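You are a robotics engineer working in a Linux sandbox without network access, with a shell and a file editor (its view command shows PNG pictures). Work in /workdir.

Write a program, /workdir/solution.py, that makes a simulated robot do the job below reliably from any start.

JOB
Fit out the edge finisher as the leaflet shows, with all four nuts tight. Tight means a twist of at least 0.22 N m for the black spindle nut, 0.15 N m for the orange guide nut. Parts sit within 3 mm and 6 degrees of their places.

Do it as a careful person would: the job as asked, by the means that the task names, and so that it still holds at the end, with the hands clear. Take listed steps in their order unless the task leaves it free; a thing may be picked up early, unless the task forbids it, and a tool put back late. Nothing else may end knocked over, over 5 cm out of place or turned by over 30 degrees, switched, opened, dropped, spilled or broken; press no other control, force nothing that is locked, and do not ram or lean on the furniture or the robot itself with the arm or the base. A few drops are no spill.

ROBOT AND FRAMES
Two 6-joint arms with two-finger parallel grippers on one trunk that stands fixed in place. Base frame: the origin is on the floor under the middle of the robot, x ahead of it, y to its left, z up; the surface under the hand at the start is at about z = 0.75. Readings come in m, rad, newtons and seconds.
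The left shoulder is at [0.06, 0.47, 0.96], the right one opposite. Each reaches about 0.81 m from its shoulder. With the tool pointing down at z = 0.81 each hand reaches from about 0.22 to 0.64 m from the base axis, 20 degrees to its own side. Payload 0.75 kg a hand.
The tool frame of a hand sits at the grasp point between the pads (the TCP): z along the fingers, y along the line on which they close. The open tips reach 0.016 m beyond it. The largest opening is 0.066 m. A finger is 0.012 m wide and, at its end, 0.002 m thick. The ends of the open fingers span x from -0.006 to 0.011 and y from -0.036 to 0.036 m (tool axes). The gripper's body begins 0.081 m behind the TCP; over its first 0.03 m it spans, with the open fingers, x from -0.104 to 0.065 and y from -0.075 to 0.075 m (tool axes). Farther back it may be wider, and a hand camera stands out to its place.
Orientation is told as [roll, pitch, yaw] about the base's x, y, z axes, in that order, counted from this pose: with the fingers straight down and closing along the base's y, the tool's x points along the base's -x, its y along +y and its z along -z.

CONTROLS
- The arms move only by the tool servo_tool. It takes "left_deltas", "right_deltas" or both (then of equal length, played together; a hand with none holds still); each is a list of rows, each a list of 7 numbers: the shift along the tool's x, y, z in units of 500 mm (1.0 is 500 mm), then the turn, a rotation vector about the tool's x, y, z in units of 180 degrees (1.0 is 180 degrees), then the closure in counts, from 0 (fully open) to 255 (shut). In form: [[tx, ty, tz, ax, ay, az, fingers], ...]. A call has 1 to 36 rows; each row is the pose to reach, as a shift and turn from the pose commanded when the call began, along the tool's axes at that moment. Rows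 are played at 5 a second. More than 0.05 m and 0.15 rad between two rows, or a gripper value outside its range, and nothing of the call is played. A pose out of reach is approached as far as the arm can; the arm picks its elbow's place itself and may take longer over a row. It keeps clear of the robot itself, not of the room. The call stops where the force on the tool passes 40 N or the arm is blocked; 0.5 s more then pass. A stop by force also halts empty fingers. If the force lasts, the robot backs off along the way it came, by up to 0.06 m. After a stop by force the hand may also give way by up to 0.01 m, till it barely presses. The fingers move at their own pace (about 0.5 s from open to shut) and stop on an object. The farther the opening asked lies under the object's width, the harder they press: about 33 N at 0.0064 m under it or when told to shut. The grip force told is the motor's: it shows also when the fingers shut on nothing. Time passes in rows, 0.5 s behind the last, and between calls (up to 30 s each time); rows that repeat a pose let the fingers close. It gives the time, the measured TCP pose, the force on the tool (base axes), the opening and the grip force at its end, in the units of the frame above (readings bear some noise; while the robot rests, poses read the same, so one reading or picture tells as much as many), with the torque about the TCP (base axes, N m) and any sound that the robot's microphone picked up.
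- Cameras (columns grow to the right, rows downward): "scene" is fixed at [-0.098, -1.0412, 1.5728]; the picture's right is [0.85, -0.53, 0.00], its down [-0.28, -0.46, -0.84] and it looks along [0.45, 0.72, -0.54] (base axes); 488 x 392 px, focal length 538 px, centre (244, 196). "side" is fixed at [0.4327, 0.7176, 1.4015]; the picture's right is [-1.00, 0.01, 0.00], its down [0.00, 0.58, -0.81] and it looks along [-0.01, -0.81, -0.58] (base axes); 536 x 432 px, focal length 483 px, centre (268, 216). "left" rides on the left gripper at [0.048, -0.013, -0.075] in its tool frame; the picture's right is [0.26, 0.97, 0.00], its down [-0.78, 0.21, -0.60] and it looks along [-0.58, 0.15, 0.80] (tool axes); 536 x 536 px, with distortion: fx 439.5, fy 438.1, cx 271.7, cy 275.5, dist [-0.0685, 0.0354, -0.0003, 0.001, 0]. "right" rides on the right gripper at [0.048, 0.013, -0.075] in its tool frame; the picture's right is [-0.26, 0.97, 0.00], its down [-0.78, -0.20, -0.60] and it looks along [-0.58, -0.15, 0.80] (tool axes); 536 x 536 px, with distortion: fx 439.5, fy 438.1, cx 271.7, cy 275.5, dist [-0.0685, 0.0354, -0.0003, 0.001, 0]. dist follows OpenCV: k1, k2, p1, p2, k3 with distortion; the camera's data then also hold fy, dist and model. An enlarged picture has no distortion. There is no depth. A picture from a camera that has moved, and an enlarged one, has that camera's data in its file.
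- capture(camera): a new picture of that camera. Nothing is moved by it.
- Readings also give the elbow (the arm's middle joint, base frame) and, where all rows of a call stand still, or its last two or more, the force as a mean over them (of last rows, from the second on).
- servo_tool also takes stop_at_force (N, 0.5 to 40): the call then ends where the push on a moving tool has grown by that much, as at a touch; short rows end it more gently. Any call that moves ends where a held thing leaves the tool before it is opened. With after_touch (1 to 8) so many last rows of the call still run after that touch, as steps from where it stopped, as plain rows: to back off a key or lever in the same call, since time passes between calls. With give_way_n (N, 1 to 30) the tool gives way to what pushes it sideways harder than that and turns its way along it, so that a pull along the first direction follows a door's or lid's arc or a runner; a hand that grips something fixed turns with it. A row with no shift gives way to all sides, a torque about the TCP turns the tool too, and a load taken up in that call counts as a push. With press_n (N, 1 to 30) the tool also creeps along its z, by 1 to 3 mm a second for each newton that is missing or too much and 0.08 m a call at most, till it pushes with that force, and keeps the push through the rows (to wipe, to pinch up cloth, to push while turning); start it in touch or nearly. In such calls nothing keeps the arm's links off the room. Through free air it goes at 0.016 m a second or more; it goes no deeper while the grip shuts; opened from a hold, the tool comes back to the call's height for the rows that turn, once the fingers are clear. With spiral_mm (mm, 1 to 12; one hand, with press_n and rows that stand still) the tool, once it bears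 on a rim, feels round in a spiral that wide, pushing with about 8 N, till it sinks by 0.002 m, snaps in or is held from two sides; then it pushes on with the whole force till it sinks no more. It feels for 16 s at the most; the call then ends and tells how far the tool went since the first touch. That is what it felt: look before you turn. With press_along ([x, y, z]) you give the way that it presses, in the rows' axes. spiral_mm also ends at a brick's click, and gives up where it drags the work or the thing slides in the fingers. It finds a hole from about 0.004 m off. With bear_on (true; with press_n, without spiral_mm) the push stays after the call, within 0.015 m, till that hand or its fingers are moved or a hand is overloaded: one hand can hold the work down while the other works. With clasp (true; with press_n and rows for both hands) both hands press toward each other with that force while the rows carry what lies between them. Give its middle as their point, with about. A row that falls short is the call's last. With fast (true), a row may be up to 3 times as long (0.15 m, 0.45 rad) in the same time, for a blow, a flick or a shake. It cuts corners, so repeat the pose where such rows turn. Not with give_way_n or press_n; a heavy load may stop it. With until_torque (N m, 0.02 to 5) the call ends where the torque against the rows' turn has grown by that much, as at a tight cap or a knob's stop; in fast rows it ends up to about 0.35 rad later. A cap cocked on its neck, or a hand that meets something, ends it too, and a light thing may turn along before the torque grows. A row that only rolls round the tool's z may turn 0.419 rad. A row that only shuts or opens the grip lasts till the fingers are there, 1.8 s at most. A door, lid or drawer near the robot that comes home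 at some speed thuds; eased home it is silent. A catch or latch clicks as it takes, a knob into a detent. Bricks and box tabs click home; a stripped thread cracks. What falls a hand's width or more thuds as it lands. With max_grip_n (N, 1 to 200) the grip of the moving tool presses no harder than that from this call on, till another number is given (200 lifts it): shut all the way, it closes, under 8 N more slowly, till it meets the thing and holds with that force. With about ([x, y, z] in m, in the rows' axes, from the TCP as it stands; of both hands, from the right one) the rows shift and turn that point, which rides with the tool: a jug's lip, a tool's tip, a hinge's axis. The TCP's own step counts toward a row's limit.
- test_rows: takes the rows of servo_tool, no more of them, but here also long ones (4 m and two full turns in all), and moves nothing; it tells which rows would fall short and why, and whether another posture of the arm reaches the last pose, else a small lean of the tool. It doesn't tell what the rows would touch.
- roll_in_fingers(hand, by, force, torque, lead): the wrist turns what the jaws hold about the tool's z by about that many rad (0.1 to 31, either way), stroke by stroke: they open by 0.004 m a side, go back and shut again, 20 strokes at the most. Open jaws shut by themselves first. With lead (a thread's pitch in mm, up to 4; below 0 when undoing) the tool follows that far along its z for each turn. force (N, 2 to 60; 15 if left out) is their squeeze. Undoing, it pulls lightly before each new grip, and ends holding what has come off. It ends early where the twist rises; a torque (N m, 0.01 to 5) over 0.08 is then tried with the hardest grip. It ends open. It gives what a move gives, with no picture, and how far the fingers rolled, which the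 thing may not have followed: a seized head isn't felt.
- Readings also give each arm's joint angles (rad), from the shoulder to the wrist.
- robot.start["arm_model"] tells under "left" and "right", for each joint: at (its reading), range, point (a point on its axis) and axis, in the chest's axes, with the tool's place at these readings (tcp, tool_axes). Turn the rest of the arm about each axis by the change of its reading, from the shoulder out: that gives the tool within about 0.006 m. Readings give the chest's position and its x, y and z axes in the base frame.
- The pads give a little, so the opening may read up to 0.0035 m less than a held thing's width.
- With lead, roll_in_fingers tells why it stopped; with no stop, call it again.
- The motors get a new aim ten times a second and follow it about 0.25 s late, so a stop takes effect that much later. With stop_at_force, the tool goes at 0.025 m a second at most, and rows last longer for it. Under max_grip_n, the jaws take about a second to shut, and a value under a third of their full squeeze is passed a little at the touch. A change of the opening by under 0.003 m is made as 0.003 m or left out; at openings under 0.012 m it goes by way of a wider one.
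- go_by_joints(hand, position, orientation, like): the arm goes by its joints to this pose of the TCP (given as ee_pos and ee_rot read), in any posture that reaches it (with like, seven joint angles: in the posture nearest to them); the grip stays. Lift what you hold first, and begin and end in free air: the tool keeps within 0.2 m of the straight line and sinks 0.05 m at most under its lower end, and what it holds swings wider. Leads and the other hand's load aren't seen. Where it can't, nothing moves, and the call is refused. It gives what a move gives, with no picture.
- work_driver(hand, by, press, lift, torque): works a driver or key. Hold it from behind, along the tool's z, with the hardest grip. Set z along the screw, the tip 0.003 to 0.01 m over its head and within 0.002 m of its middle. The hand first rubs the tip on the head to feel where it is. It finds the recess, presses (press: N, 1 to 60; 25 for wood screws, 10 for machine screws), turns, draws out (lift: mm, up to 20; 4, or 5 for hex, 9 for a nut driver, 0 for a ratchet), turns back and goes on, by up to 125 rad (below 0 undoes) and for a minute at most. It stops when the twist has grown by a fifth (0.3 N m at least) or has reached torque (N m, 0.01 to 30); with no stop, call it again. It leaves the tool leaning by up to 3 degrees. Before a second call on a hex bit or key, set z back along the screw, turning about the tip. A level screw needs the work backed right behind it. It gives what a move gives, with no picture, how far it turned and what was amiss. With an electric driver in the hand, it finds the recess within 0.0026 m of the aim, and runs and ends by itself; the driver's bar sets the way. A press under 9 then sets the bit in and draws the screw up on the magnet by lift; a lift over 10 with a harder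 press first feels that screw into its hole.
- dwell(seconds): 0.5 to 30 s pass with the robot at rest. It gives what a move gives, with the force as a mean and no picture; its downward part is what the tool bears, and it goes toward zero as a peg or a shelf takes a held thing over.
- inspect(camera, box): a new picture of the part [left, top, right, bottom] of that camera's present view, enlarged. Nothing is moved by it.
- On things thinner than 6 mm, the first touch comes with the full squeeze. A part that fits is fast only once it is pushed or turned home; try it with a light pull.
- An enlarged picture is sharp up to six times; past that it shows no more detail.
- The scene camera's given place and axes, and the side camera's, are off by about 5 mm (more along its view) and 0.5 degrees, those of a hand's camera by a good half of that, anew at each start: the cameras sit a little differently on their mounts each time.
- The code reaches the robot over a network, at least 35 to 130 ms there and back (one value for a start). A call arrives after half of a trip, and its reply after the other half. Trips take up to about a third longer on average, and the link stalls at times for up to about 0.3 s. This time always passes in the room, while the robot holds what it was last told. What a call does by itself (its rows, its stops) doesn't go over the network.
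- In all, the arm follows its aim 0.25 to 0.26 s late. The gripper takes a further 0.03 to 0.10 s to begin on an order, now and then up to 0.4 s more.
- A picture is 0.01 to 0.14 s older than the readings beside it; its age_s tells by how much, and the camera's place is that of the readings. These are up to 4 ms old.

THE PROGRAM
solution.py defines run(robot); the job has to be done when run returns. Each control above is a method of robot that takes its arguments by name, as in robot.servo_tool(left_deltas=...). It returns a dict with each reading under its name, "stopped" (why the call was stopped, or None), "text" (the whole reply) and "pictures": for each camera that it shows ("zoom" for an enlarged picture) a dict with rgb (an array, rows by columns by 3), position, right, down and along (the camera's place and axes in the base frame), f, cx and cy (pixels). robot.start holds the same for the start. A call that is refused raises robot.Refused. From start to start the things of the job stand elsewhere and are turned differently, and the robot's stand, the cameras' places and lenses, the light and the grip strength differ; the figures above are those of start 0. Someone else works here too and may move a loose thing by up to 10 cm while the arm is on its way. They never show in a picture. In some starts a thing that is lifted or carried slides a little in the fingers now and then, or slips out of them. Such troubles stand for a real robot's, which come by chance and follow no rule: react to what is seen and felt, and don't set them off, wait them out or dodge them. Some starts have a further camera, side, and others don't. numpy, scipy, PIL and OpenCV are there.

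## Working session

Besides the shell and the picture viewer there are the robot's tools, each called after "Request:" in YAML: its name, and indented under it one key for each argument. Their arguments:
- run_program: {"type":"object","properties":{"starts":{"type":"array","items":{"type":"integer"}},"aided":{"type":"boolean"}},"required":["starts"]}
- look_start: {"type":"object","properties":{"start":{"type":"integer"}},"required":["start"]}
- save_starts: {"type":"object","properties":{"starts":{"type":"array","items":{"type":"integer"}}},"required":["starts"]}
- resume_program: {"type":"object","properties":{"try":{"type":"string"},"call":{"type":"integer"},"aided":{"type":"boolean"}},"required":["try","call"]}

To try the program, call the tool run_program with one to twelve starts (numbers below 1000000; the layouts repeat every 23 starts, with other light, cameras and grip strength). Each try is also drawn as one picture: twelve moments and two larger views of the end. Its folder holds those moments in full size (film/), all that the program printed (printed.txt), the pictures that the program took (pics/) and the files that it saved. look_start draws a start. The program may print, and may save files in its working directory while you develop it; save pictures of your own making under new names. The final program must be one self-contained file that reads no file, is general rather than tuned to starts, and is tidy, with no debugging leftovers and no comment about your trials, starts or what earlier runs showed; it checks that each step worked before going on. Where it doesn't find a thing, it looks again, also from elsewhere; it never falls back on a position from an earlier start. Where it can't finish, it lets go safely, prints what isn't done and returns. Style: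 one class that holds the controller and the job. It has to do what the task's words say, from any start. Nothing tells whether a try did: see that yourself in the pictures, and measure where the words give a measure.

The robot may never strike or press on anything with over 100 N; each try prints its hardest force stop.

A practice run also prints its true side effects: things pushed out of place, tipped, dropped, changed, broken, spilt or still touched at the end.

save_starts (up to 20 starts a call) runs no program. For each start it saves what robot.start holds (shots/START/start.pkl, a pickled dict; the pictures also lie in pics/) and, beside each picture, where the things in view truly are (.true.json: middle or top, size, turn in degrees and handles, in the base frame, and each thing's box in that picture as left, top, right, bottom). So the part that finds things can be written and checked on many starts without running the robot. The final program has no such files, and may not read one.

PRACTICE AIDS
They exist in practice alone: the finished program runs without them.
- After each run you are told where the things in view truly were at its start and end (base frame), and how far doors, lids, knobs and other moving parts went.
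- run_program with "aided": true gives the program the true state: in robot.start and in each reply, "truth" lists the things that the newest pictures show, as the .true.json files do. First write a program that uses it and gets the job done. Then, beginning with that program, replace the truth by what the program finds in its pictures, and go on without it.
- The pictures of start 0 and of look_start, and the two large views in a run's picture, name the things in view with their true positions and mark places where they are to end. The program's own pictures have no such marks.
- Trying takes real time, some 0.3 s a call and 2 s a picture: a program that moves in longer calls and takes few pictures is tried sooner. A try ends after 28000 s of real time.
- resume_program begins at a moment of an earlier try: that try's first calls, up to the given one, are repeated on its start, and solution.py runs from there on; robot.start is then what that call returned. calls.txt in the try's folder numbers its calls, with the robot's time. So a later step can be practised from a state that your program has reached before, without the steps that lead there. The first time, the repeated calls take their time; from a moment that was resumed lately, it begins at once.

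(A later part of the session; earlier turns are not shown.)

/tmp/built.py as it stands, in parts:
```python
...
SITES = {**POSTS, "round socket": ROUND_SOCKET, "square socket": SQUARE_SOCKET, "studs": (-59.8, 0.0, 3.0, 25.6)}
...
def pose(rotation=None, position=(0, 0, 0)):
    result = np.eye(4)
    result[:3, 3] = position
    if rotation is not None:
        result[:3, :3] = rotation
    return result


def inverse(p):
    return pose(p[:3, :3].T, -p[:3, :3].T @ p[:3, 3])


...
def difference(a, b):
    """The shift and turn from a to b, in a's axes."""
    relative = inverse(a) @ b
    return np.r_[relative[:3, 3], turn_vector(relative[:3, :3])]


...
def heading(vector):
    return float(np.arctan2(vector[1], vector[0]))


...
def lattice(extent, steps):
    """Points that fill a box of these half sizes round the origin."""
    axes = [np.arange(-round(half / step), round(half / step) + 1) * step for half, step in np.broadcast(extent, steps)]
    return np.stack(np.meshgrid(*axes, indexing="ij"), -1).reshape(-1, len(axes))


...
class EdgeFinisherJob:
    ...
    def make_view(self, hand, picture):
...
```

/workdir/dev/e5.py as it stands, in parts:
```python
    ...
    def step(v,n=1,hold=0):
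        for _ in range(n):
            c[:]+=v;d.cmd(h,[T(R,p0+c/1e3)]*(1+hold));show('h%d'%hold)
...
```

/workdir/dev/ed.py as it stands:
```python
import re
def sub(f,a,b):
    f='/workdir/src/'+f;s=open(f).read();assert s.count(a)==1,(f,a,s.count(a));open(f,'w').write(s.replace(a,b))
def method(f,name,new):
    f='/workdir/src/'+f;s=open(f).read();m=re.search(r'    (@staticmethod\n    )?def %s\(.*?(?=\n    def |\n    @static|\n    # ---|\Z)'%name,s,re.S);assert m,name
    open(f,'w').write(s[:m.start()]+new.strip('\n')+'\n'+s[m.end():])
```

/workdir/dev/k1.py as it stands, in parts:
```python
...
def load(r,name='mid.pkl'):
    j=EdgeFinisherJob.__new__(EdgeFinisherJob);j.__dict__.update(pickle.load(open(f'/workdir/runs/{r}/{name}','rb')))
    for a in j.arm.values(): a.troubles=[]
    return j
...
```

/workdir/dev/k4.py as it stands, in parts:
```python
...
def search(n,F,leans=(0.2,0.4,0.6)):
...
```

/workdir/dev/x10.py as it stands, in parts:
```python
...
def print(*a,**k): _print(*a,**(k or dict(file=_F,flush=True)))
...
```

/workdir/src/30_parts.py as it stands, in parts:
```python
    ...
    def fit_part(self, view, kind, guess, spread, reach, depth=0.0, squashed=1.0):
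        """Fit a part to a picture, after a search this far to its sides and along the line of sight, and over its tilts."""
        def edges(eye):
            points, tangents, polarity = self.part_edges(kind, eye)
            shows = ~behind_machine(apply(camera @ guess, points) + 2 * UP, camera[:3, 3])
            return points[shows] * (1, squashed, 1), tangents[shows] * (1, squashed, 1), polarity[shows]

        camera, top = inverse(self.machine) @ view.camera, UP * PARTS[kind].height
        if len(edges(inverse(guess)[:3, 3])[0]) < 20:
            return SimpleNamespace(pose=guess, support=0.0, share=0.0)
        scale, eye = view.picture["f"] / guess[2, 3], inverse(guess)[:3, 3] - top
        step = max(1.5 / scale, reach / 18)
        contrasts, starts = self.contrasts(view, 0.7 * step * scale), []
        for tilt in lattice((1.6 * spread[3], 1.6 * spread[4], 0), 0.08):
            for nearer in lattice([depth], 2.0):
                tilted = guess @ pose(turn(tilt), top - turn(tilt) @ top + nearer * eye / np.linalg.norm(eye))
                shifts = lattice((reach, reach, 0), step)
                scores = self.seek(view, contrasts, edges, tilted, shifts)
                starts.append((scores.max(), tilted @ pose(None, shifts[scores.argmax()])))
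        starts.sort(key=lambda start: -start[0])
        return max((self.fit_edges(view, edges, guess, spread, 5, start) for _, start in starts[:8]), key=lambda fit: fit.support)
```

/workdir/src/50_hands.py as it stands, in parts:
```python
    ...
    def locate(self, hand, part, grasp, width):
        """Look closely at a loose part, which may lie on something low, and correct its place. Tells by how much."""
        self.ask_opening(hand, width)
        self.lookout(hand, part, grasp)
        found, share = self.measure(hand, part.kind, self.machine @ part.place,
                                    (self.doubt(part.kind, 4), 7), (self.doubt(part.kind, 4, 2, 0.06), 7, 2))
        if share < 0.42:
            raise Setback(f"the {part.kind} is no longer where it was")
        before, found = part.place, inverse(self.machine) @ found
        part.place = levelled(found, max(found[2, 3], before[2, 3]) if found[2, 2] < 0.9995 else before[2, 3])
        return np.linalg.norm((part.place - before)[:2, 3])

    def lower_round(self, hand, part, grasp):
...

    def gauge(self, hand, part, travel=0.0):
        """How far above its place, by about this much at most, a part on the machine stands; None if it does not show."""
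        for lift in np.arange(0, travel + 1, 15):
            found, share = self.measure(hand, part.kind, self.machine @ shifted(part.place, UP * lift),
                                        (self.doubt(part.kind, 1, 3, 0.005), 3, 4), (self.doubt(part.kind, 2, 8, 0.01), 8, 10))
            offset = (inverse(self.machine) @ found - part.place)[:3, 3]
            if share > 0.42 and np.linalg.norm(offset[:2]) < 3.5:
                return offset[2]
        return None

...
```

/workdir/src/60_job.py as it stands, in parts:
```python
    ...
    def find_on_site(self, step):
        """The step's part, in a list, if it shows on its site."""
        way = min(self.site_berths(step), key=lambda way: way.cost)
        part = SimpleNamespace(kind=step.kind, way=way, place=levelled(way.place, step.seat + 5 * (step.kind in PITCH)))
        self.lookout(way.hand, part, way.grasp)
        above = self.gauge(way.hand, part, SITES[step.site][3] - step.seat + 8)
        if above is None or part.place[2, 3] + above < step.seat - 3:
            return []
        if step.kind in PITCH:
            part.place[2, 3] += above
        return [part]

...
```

```bash
cd /workdir; for k in 42 23 24 25 26 27 28 29 30 32 34; do echo "== $k"; grep -E "Setback|Stopped|Trace|!!|RESCUE" runs/051_start$k/o.txt | cut -c1-150; done; echo; grep -v "follow off" runs/051_start33/o.txt | cut -c1-200 | head -60
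```

```text
== 42
#111 RESCUE pinch drum left at [109.  95.] cost 13.7 lean 0.61 head -0.63 cant -0.30 [12.6  0.  29.3]
Setback: the drum is no longer where it was.
Setback: the orange nut does not sit well in the fingers.
== 23
#117 RESCUE drag collar right at [133.  43.] cost 4.4 lean 0.55 head 1.11 cant 0.25 [ 30. -52.   0.]
#121 RESCUE drag collar right at [134.  40.] cost 4.0 lean 0.50 head 1.01 cant 0.23 [ 20. -35.   0.]
Setback: the felt is no longer where it was.
== 24
#117 RESCUE drag guide left at [-122. -100.] cost 0.9 lean 0.35 head -1.42 cant 0.00 [-35.  20.   0.]
#180 RESCUE pinch jar left at [119. 123.] cost 5.5 lean 0.46 head -0.68 cant -0.30 [ 1.8  0.  30.2]
#208 RESCUE pinch felt right at [ 119. -106.] cost 1.0 lean 0.00 head 0.00 cant 0.00 [0. 0. 6.]
Setback: the collar is no longer where it was.
== 25
#111 RESCUE drag orange nut right at [144. -53.] cost 5.6 lean 0.55 head 0.80 cant 0.44 [  -0. -180.    0.]
Setback: the collar is no longer where it was.
== 26
#111 RESCUE drag guide right at [-218.   69.] cost 2.5 lean 0.45 head 2.59 cant 0.37 [ 58. -16.   0.]
Setback: the felt is no longer where it was.
== 27
Setback: the felt does not sit well in the fingers.
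== 28
#111 RESCUE drag guide left at [-123.    9.] cost 0.8 lean 0.35 head -1.10 cant 0.00 [-35. -20.   0.]
Setback: the collar is no longer where it was.
== 29
== 30
#111 RESCUE drag guide left at [-116. -104.] cost 0.7 lean 0.50 head -1.43 cant 0.00 [-35. -20.   0.]
#175 RESCUE pinch burnisher right at [ 137. -155.] cost 1.3 lean 0.33 head 0.87 cant 0.00 [ 2.1  0.  14.1]
#203 RESCUE drag black nut right at [130. -87.] cost 3.7 lean 0.60 head 1.19 cant 0.27 [  31. -116.    0.]
#271 RESCUE pinch jar left at [103.  -2.] cost 7.0 lean 0.31 head -0.86 cant -0.20 [10.   0.  31.5]
== 32
#111 RESCUE drag spacer right at [158. -51.] cost 9.4 lean 0.60 head 0.80 cant 0.48 [  31. -116.    0.]
#173 RESCUE drag guide left at [-115.   54.] cost 0.8 lean 0.40 head -1.07 cant 0.00 [-40.   0.   0.]
Setback: the orange nut is no longer where it was.
== 34
#111 RESCUE drag orange nut left at [122. -46.] cost 2.8 lean 0.55 head -1.38 cant -0.25 [16. 58.  0.]
Setback: the guide does not sit at its place on the studs.

#111 STOCK missing [] weakest [('burnisher', 2.31), ('felt', 2.32), ('wax', 2.46)]
SAVED mid.pkl at call 111
#111 RESCUE drag collar right at [ 117. -112.] cost 3.6 lean 0.70 head 1.49 cant 0.00 [ 21. -77.   0.]
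#115    locate d [-0.4 -0.6 -0.2] [-0.2  0.  -0. ] share 0.86 at [ 116.4 -112.5  -52.2] tilt [0.  0.2] w 0.0 ([0.611, -0.152, 0.754], -178.0, 0)
#129    sink left 1.3 in 9 F [-9.0, -6.0, 10.0] 
#176 STOCK missing [] weakest [('wax', 1.59), ('burnisher', 2.29), ('felt', 2.31)]
#176   now [array([-111.,  -42.]), array([ 85., 270.]), array([-154.,  323.]), array([ 138., -184.])]
#176 RESCUE pinch jar right at [110.  -4.] cost 10.5 lean 0.54 head 0.68 cant 0.20 [11.1  0.  32.4]
#180    locate d [-0.3  0.4 -0.1] [-0.   0.1  0. ] share 0.79 at [109.8  -3.2 -52.1] tilt [0.1 0.1] w 44.8 ([0.605, -0.043, 0.77], -113.0, 0)
#187    see_hold d [ 0.2 -0.2  0.7] [-0.1  0.3  0. ] share 0.72 at [109.1  -3.6 -28.4] tilt [0.5 0.3] w 33.4 ([0.604, -0.043, 0.794], -113.0, 0)
#192    see_hold d [-0.4  0.1 -0.4] [0.2 0.3 0. ] share 0.71 at [-206.    99.6  -33.2] tilt [0.3 0.5] w 33.4 ([0.29, 0.06, 0.788], -53.0, 0)
#200    sink left 2.0 in 7 F [-4.0, -5.0, 10.0] [-203.5  103.   -51. ]
#200    let go at [-203.5  103.   -51. ] tilt [-0.  -0.5] F [-4.0, -5.0, 10.0]
#203   now [array([-203.,  103.])]
#203 PLAN jar left lean 0.30 z 22.0 from [-203.  103.] yaw -1.41 w 51 c 1.3 to [ 58. 103.   0.] yaw -0.70 c 2.6 
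#209    locate d [1.2 0.4 0.1] [ 0.  -0.2 -0. ] share 0.70 at [-202.9  101.6  -51.9] tilt [-0.1  0.2] w 51.0 ([0.292, 0.062, 0.77], -53.0, 0)
#216    see_hold d [ 1.2 -0.5  0.9] [ 0.2 -0.2  0. ] share 0.74 at [-205.   100.5  -27.8] tilt [0.2 0.1] w 32.4 ([0.29, 0.061, 0.794], -54.0, 0)
#223    see_hold d [ 0.   0.4 -0.1] [0.1 0.1 0. ] share 0.71 at [ 57.7 103.3  20. ] tilt [ 0.7 -0.9] w 32.4 ([0.552, 0.063, 0.842], -13.0, 1)
#225    sight [-0.25 -0.18  0.43] [0.01 0.01 0.03]
#238    sink left -0.8 in 7 F [10.0, -7.0, -0.0] [ 58.1 102.9   6.1]
#240    see_hold d [-1.5 -0.4  0.7] [-0.4  0.9 -0. ] share 0.71 at [ 56.7 103.6   6.7] tilt [0.3 0.2] w 32.4 ([0.553, 0.063, 0.828], -12.0, 1)
#243    sink left 0.1 in 3 F [11.0, -6.0, 0.0] [ 56.4 103.8   1.5]
#243    let go at [ 56.4 103.8   1.5] tilt [0.3 0.2] F [11.0, -6.0, 0.0]
#248    gauge d [-1.3 -0.6  0.3] [-0.2  0.5  0. ] share 0.70 at [ 56.8 103.4   0.3] tilt [ 0.5 -0.2] w 50.4 ([0.552, 0.063, 0.822], -12.0, 0)
SAVED mid1.pkl at call 248
#248 PLAN wax right lean 0.10 z 29.3 from [-211. -230.] yaw 1.39 w 38 c 0.4 to [  60. -106.    0.] yaw -0.00 c 1.0 
#254    locate d [-0.8  4.3 -0.6] [ 0.1 -4.9 -0.1] share 0.44 at [-215.9 -230.3  -52.6] tilt [-0.8 -4.8] w 38.2 ([0.283, -0.272, 0.777], 132.0, 0)
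#254 PLAN wax right lean 0.10 z 29.3 from [-216. -230.] yaw 1.39 w 38 c 0.4 to [  60. -106.    0.] yaw -0.00 c 1.0 
#257    locate d [ 0.  -1.5 -0. ] [ 0.1 -0.   0.3] share 0.30 at [-214.4 -230.6  -52. ] tilt [ 0.1 -0. ] w 38.2 ([0.283, -0.272, 0.777], 132.0, 0)
Setback: the wax is no longer where it was.
#263    gauge d [-5.   4.6 -1.9] [ 0.3  0.4 -0.1] share 0.44 at [  55.1 -101.4   -1.9] tilt [ 0.4 -0.3] w 38.2 ([0.283, -0.272, 0.777], 132.0, 0)
#265    gauge d [-2.8  4.8 -7.8] [0.4 0.2 0.2] share 0.46 at [  57.3 -101.2    7.2] tilt [ 0.2 -0.4] w 38.2 ([0.283, -0.272, 0.777], 132.0, 0)
#310 STOCK missing [] weakest [('wax', 1.63), ('burnisher', 2.3), ('felt', 2.32)]
#310 PLAN wax right lean 0.10 z 29.3 from [-209. -230.] yaw -0.24 w 38 c 0.6 to [  60. -106.    0.] yaw -0.00 c 1.0 
#314    locate d [-2.4  1.2  0.8] [-0.1 -1.9 -3. ] share 0.41 at [-211.5 -228.8  -51.2] tilt [-1.8  0.6] w 38.0 ([0.283, -0.272, 0.777], 132.0, 0)
Setback: the wax is no longer where it was.
#320    gauge d [-5.2  4.7 -1.4] [0.3 0.3 0. ] share 0.45 at [  54.9 -101.3   -1.4] tilt [ 0.3 -0.3] w 38.0 ([0.283, -0.272, 0.777], 132.0, 0)
#322    gauge d [-2.6  4.6 -7.6] [0.4 0.  0.3] share 0.46 at [  57.5 -101.4    7.4] tilt [ 0.  -0.4] w 38.0 ([0.283, -0.272, 0.777], 132.0, 0)
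#367 STOCK missing [] weakest [('wax', 1.58), ('burnisher', 2.29), ('felt', 2.34)]
#367 PLAN wax right lean 0.10 z 29.3 from [-209. -231.] yaw 0.02 w 38 c 2.1 to [  60. -106.    0.] yaw -0.00 c 1.0 
#371    locate d [-2.9  2.2  3.3] [-0.2 -6.5 -2.9] share 0.37 at [-211.8 -228.4  -48.7] tilt [-6.5  0.3] w 38.0 ([0.283, -0.272, 0.777], 132.0, 0)
Setback: the wax is no longer where it was.
#377    gauge d [-5.1  4.8 -1.8] [0.6 0.3 0.2] share 0.42 at [  55.  -101.2   -1.8] tilt [ 0.3 -0.6] w 38.0 ([0.283, -0.272, 0.777], 132.0, 0)
#379    gauge d [-4.7  4.7 -2.4] [0.6 0.8 0.3] share 0.44 at [  55.4 -101.3   12.6] tilt [ 0.8 -0.6] w 38.0 ([0.283, -0.272, 0.777], 132.0, 0)
#424 STOCK missing [] weakest [('wax', 1.61), ('burnisher', 2.3), ('felt', 2.33)]
#424 PLAN wax right lean 0.20 z 29.7 from [-210. -230.] yaw 2.91 w 38 c 2.5 to [  60. -106.    0.] yaw -0.00 c 0.7 
#428    locate d [-1.3  6.6  0. ] [ 0.1 -3.   2.7] share 0.35 at [-210.4 -236.3  -52. ] tilt [ 3.  -0.5] w 38.0 ([0.283, -0.272, 0.777], 132.0, 0)
Setback: the wax is no longer where it was.
#434    gauge d [-3.1  4.7 -8.4] [0.1 0.7 0. ] share 0.45 at [  57.  -101.3   -8.4] tilt [ 0.7 -0.1] w 38.0 ([0.283, -0.272, 0.777], 132.0, 0)
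#436    gauge d [-3.5  4.6 -4.9] [0.2 0.5 0.1] share 0.44 at [  56.6 -101.4   10.1] tilt [ 0.5 -0.2] w 38.0 ([0.283, -0.272, 0.777], 132.0, 0)
#481 STOCK missing [] weakest [('wax', 1.63), ('burnisher', 2.3), ('felt', 2.35)]
#481 PLAN wax right lean 0.10 z 29.3 from [-210. -231.] yaw 1.51 w 38 c 0.5 to [  60. -106.    0.] yaw -0.00 c 1.0 
#485    locate d [-3.9  6.3  0.4] [ 0.1 -2.5  2.4] share 0.34 at [-216.1 -234.5  -51.6] tilt [ 0.  -2.5] w 38.0 ([0.283, -0.272, 0.777], 132.0, 0)
Setback: the wax is no longer where it was.
#491    gauge d [-5.1  4.8 -1.4] [0.2 0.1 0.1] share 0.46 at [  55.  -101.2   -1.4] tilt [ 0.1 -0.2] w 38.0 ([0.283, -0.272, 0.777], 132.0, 0)
#493    gauge d [-4.7  4.7 -2. ] [0.3 0.5 0.2] share 0.44 at [  55.4 -101.3   13. ] tilt [ 0.5 -0.3] w 38.0 ([0.283, -0.272, 0.777], 132.0, 0)
#538 STOCK missing [] weakest [('wax', 1.66), ('burnisher', 2.3), ('felt', 2.33)]
#538 PLAN wax right lean 0.10 z 29.3 from [-210. -230.] yaw -0.13 w 38 c 2.6 to [  60. -106.    0.] yaw -0.00 c 1.0 
#542    locate d [-1.3  0.9  0.1] [-0.1 -4.6 -2.3] share 0.39 at [-210.9 -229.   -51.9] tilt [-4.5  0.8] w 38.0 ([0.283, -0.272, 0.777], 132.0, 0)
Setback: the wax is no longer where it was.
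```

```bash
cd /workdir; for k in 42 23 24 25 26 27 28 32 34; do echo "== $k"; grep -v "follow off" runs/051_start$k/o.txt | grep -B2 -A1 -E "Setback" | cut -c1-175; done
```

```text
== 42
#111 RESCUE pinch drum left at [109.  95.] cost 13.7 lean 0.61 head -0.63 cant -0.30 [12.6  0.  29.3]
#116    locate d [0.2 5.2 0. ] [ 0. -0.  0.] share 0.06 at [110.2 100.5 -52. ] tilt [-0. -0.] w 51.9 ([0.677, 0.196, 0.771], -13.0, 0)
Setback: the drum is no longer where it was.
#161 STOCK missing [] weakest [('burnisher', 2.35), ('felt', 2.35), ('wax', 2.46)]
--
#1438    see_hold d [-1.9  0.   0.1] [0.5 9.8 0. ] share 0.38 at [-58.9 -94.3  18.5] tilt [6.7 6.6] w 23.8 ([0.486, -0.084, 0.829], -166.0, 15)
#1442    see_hold d [-3.8  0.3  1. ] [ 0.8 15.3 -0. ] share 0.83 at [-62.4 -97.3  33.3] tilt [10.3 11.1] w 23.8 ([0.484, -0.086, 0.843], -166.0, 15)
Setback: the orange nut does not sit well in the fingers.
#1447    see_hold d [ 0.4 -0.1  0. ] [ 0.1 -0.   0. ] share 0.84 at [-197.1  108.3  -32.1] tilt [0.2 0.1] w 23.8 ([0.349, 0.119, 0.777], -115.0, 0)
== 23
#532 PLAN felt right lean 0.00 z 6.0 from [  -2. -236.] yaw 0.35 w 72 c 0.0 to [ 12. -50.  53.] yaw 0.70 c 0.0 
#537    locate d [-0.1  0.1 -0. ] [-0. -0. -0.] share 0.00 at [  -2.1 -236.1  -52. ] tilt [-0.  0.] w 66.0 ([0.511, -0.393, 0.759], -73.0, 0)
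Setback: the felt is no longer where it was.
#543    gauge d [-1.4  0.6 -1.2] [-0.   0.3 -0. ] share 0.21 at [ 10.8 -50.4  51.8] tilt [0.2 0.2] w 66.0 ([0.511, -0.393, 0.759], -73.0, 0)
== 24
#321 PLAN collar right lean 0.10 z 2.8 from [-132. -274.] yaw 1.40 w 50 c 1.3 to [12. 50.  0.] yaw 0.87 c 0.5 
#326    locate d [0. 0. 0.] [-0.  0.  0.] share 0.00 at [-132.2 -274.1  -52. ] tilt [-0. -0.] w 49.8 ([0.229, -0.389, 0.754], -6.0, 0)
Setback: the collar is no longer where it was.
#332    gauge d [ 3.8 -0.4 -1.4] [0.  0.2 0. ] share 0.05 at [15.  52.6 -1.4] tilt [0.2 0.1] w 49.8 ([0.339, -0.002, 0.754], -149.0, 0)
== 25
#262 PLAN collar left lean 0.40 z 3.8 from [137. 246.] yaw -0.35 w 47 c 2.0 to [12. 50.  0.] yaw -0.87 c 2.1 
#268    locate d [0. 0. 0.] [-0.  0.  0.] share 0.00 at [137.1 246.3 -52. ] tilt [ 0. -0.] w 46.4 ([0.653, 0.271, 0.754], 87.0, 0)
Setback: the collar is no longer where it was.
#274    gauge d [0.1 0.7 3.4] [-0.1  0.1 -0. ] share 0.04 at [12.8 50.4  3.4] tilt [0.1 0. ] w 46.4 ([0.445, 0.175, 0.754], -101.0, 0)
== 26
#525 PLAN felt right lean 0.00 z 6.0 from [  -0. -202.] yaw 0.70 w 72 c 0.0 to [-165. -120.  -52.] yaw 1.05 c 0.0 RELAY
#531    locate d [-4.3 -1.5  0. ] [ 0.  0. -0.] share 0.02 at [  -2.8 -205.5  -52. ] tilt [ 0. -0.] w 66.0 ([0.393, -0.08, 0.759], 82.0, 0)
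Setback: the felt is no longer where it was.
#537    gauge d [-4.8 -2.9  3.5] [-0.1 -0.1 -0. ] share 0.19 at [  6.9 -48.2  56.5] tilt [0.  0.1] w 37.8 ([0.393, -0.08, 0.759], 82.0, 0)
== 27
#466    see_hold d [-2.4 -0.1  0.1] [-1.1 11.2  0. ] share 0.70 at [ 11.9 -49.7  87.7] tilt [9.4 6.5] w 49.5 ([0.458, -0.039, 0.898], -71.0, 11)
#470    see_hold d [-1.4  0.8  0.4] [ 0.6  4.6 -0. ] share 0.80 at [ 10.  -50.3 100.9] tilt [4.6 1.9] w 49.1 ([0.456, -0.04, 0.911], -71.0, 5)
Setback: the felt does not sit well in the fingers.
#475    see_hold d [ 2.6  0.8 -0.2] [ 1.1  8.7 -0. ] share 0.45 at [-180.8  201.5  -29.6] tilt [0.6 8.4] w 49.1 ([0.265, 0.209, 0.772], -11.0, 0)
== 28
#301 PLAN collar right lean 0.50 z 4.1 from [ -43. -150.] yaw 1.40 w 48 c 3.7 to [ 12. -50.   0.] yaw 0.87 c 3.3 
#307    locate d [ 7.7 -7.4  0. ] [-0.  0. -0.] share 0.11 at [ -34.2 -143.6  -52. ] tilt [-0.  0.] w 47.9 ([0.376, -0.096, 0.754], -160.0, 0)
Setback: the collar is no longer where it was.
#313    gauge d [ 1.4 -0.1  1.1] [0. 0. 0.] share 0.03 at [ 12.8 -51.2   1.1] tilt [ 0. -0.] w 49.7 ([0.507, 0.11, 0.806], 73.0, 0)
== 32
#1242 PLAN orange nut left lean 0.00 z 5.0 from [-116.  205.] yaw -0.70 w 43 c 0.0 to [-60.  95.  22.] yaw -0.87 c 0.0 
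#1248    locate d [-0. -0.  0.] [ 0. -0. -0.] share 0.00 at [-115.6  205.4  -52. ] tilt [-0. -0.] w 42.9 ([0.35, 0.212, 0.758], -43.0, 0)
Setback: the orange nut is no longer where it was.
#1254    gauge d [ -1.8  -1.4 -14.8] [ 0.2 -0.   0. ] share 0.29 at [-62.   95.5   2.2] tilt [-0.2 -0.2] w 42.9 ([0.35, 0.212, 0.758], -43.0, 0)
== 34
#1070    gauge d [ 4.8 -0.8 -6.1] [ 0.2 -0.5  0. ] share 0.77 at [-60.6  -4.8   8.9] tilt [-0.2  0.5] w 41.0 ([0.385, 0.109, 0.816], 90.0, 0)
#1072    gauge d [ 0.1 -0.9  2.9] [ 0.1 -0.1  0. ] share 0.41 at [-60.7  -0.1  32.9] tilt [-0.1  0.1] w 41.0 ([0.385, 0.109, 0.816], 90.0, 0)
Setback: the guide does not sit at its place on the studs.
#1078    gauge d [-1.2 -0.1  9. ] [0.3 0.6 0.2] share 0.81 at [-59.7  -1.2   9. ] tilt [0.3 0.6] w 41.0 ([0.385, 0.109, 0.816], 90.0, 0)
```

```bash
cd /workdir/dev; cat > st.py <<'E'
import re,glob,sys,numpy as np,collections
D=collections.defaultdict(list)
for pat in sys.argv[1:]:
  for f in glob.glob(f'/workdir/runs/{pat}_start*/o.txt'):
    kind=None
    for l in open(f):
        m=re.search(r'PLAN (.*?) (left|right)',l) or re.search(r'RESCUE \w+ (.*?) (left|right)',l)
        if m: kind=m.group(1)
        m=re.search(r'#\d+ +(\w+) d .*share ([\d.]+)',l)
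        if m: D[m.group(1),kind].append(float(m.group(2)))
for k in sorted(D): print(k,len(D[k]),np.percentile(D[k],[0,2,10,50]).round(2))
E
python3 st.py 050 051
```

```text
('gauge', 'black nut') 520 [0.63 0.67 0.71 0.79]
('gauge', 'burnisher') 16 [0.6  0.62 0.66 0.69]
('gauge', 'collar') 113 [0.   0.04 0.11 0.64]
('gauge', 'drum') 16 [0.61 0.62 0.64 0.72]
('gauge', 'felt') 28 [0.16 0.16 0.17 0.59]
('gauge', 'guide') 30 [0.1  0.15 0.39 0.83]
('gauge', 'jar') 18 [0.52 0.53 0.57 0.64]
('gauge', 'orange nut') 325 [0.03 0.66 0.7  0.77]
('gauge', 'spacer') 21 [0.1  0.11 0.15 0.65]
('gauge', 'wax') 27 [0.42 0.43 0.44 0.68]
('locate', 'black nut') 38 [0.69 0.69 0.72 0.81]
('locate', 'burnisher') 17 [0.71 0.72 0.75 0.78]
('locate', 'collar') 80 [0.   0.06 0.69 0.8 ]
('locate', 'drum') 18 [0.06 0.25 0.65 0.75]
('locate', 'felt') 22 [0.   0.01 0.66 0.76]
('locate', 'guide') 34 [0.39 0.63 0.78 0.86]
('locate', 'jar') 21 [0.5  0.51 0.56 0.7 ]
('locate', 'orange nut') 36 [0.   0.48 0.7  0.78]
('locate', 'spacer') 19 [0.67 0.69 0.78 0.83]
('locate', 'wax') 24 [0.3  0.32 0.36 0.65]
('rake', 'guide') 37 [0.   0.   0.   0.63]
('see_hold', 'black nut') 104 [0.58 0.66 0.72 0.79]
('see_hold', 'burnisher') 50 [0.76 0.76 0.79 0.83]
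('see_hold', 'collar') 214 [0.66 0.74 0.78 0.82]
('see_hold', 'drum') 66 [0.52 0.52 0.58 0.68]
('see_hold', 'felt') 59 [0.45 0.65 0.69 0.75]
('see_hold', 'guide') 120 [0.19 0.34 0.79 0.84]
('see_hold', 'jar') 60 [0.63 0.65 0.66 0.71]
('see_hold', 'orange nut') 101 [0.38 0.73 0.75 0.81]
('see_hold', 'spacer') 51 [0.1  0.75 0.79 0.85]
('see_hold', 'wax') 65 [0.62 0.62 0.66 0.74]
```

```bash
cd /workdir/dev; cat > e_tmp.py <<'E'
from ed import *
sub('30_parts.py','''        for tilt in lattice((1.6 * spread[3], 1.6 * spread[4], 0), 0.08):
''','''        for tilt in lattice(np.multiply(spread[3:], (1.6, 1.6, 4 * (kind == "wax"))), (0.08, 0.08, 0.2)):
''')
sub('30_parts.py','and over its tilts.','and over its turns.')
sub('50_hands.py','''        return np.linalg.norm((part.place - before)[:2, 3])
''','''        return np.linalg.norm(difference(before, part.place) * (1, 1, 0, 0, 0, 15))
''')
sub('50_hands.py','''    def gauge(self, hand, part, travel=0.0):''','''    def gauge(self, hand, part, travel=0.0, least=0.42):''')
sub('50_hands.py','''            if share > 0.42 and np.linalg.norm(offset[:2]) < 3.5:''','''            if share > least and np.linalg.norm(offset[:2]) < 3.5:''')
sub('60_job.py','''        above = self.gauge(way.hand, part, SITES[step.site][3] - step.seat + 8)
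        if above is None or''','''        above = self.gauge(way.hand, part, SITES[step.site][3] - step.seat + 8, least=0.5)
        if above is None or''')
E
python3 e_tmp.py; cat m1.py; cat > m2.py <<'E'
from k1 import *
j=load('051_start33','mid1.pkl')
for n in (254,257,314,371,428,485,542):
    pic,hand,cam,w,mach,kind,guess,a,fp=pickle.load(open('/workdir/runs/051_start33/m_%04d.pkl'%n,'rb'))
    j.read_tool=lambda h:pose();j.read_angles=lambda h:np.zeros(6);j.camera_pose=lambda *x:cam;j.opening=lambda h:w
    v=j.make_view(hand,pic)
    for s in a[:1]:
        t=time.time();f=j.fit_part(v,kind,guess,*s);p=inverse(mach)@cam@f.pose
        print(n,'%.2f'%f.share,p[:3,3],np.degrees(heading(p[:,0]))%90,'%.1fs'%(time.time()-t))
E
python3 m2.py
```

```text
from off import *
def getm(name,k):
    j=EdgeFinisherJob.__new__(EdgeFinisherJob);j.__dict__.update(runstate(name));L=runlog(name);j.robot=SimpleNamespace(start=L[0][2] if 'pictures' in L[0][2] else None)
    pic,hand,cam,w,mach,kind,guess,a,fp=pickle.load(open(rdir(name)+'/m_%04d.pkl'%k,'rb'))
    at(j,L,min(k,len(L)-1));v=j.make_view(hand,pic);v.camera=cam;v.blocked=j.finger_mask(v,w);j.machine=mach
    return j,v,kind,guess,a
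def show(j,v,kind,f,tag=''):
    m=inverse(j.machine)@v.camera@f.pose;print('  ',tag,'share %.2f sup %.0f'%(f.share,f.support),m[:3,3].round(1),np.degrees(m[:2,2]).round(1))
    return overlay(j,v,f.pose,lambda e:j.part_edges(kind,e))
if __name__=='__main__':
  ims=[]
  for name,k in (('043_start0',101),('043_start0',173),('043_start1',160),('043_start1',165),('043_start10',187),('043_start10',191)):
    j,v,kind,guess,a=getm(name,k);print(name,k,kind,a)
    ims.append(show(j,v,kind,j.fit_part(v,kind,guess,*a),'as is'))
    show(j,v,kind,j.fit_part(v,kind,guess,[4,4,2,.06,.06,.001],a[1],2),'mid')
    ims.append(show(j,v,kind,j.fit_part(v,kind,guess,[4,4,4,.1,.1,.001],4,4),'loose'))
  ims=[cv2.resize(i,(400,400)) for i in ims]
  cv2.imwrite('/workdir/v/a.png',np.vstack([np.hstack(ims[i:i+4]) for i in (0,4,8)])[...,::-1])
254 0.72 [-212.24 -232.29  -52.  ] 42.653752714357815 0.5s
257 0.70 [-212.06 -232.43  -51.96] 42.08330938319094 0.4s
314 0.70 [-212.94 -232.22  -51.98] 42.113400922065985 0.4s
371 0.71 [-213.01 -232.31  -52.09] 43.36723355686711 0.4s
428 0.71 [-212.64 -231.96  -51.92] 41.87144522692569 0.4s
485 0.64 [-212.06 -231.71  -51.93] 41.65977866319512 0.4s
542 0.60 [-212.49 -232.54  -51.95] 41.00356029281611 0.4s
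```

```bash
cd /workdir; cat src/*.py > solution.py; python3 -m py_compile solution.py; cp -r src src_bak_052
cat > dev/verdict.py <<'E'
"""paste-free check: reads printed.txt / o.txt of a run"""
import glob,sys,re,os
for d in sorted(glob.glob(f'/workdir/runs/{sys.argv[1]}_start*'),key=lambda d:int(d.split('start')[-1])):
    f=d+'/o.txt' if os.path.exists(d+'/o.txt') else d+'/printed.txt'
    L=[l.strip() for l in open(f) if re.search(r'Setback|Stopped|Trace|!!|fitted out|could not|Error',l)]
    print(d.split('start')[-1],'OK' if any('fitted out' in l for l in L) else 'FAIL',' | '.join(l.replace('Setback: ','')[:70] for l in L if 'fitted out' not in l))
E
```

```text
(no output)
```

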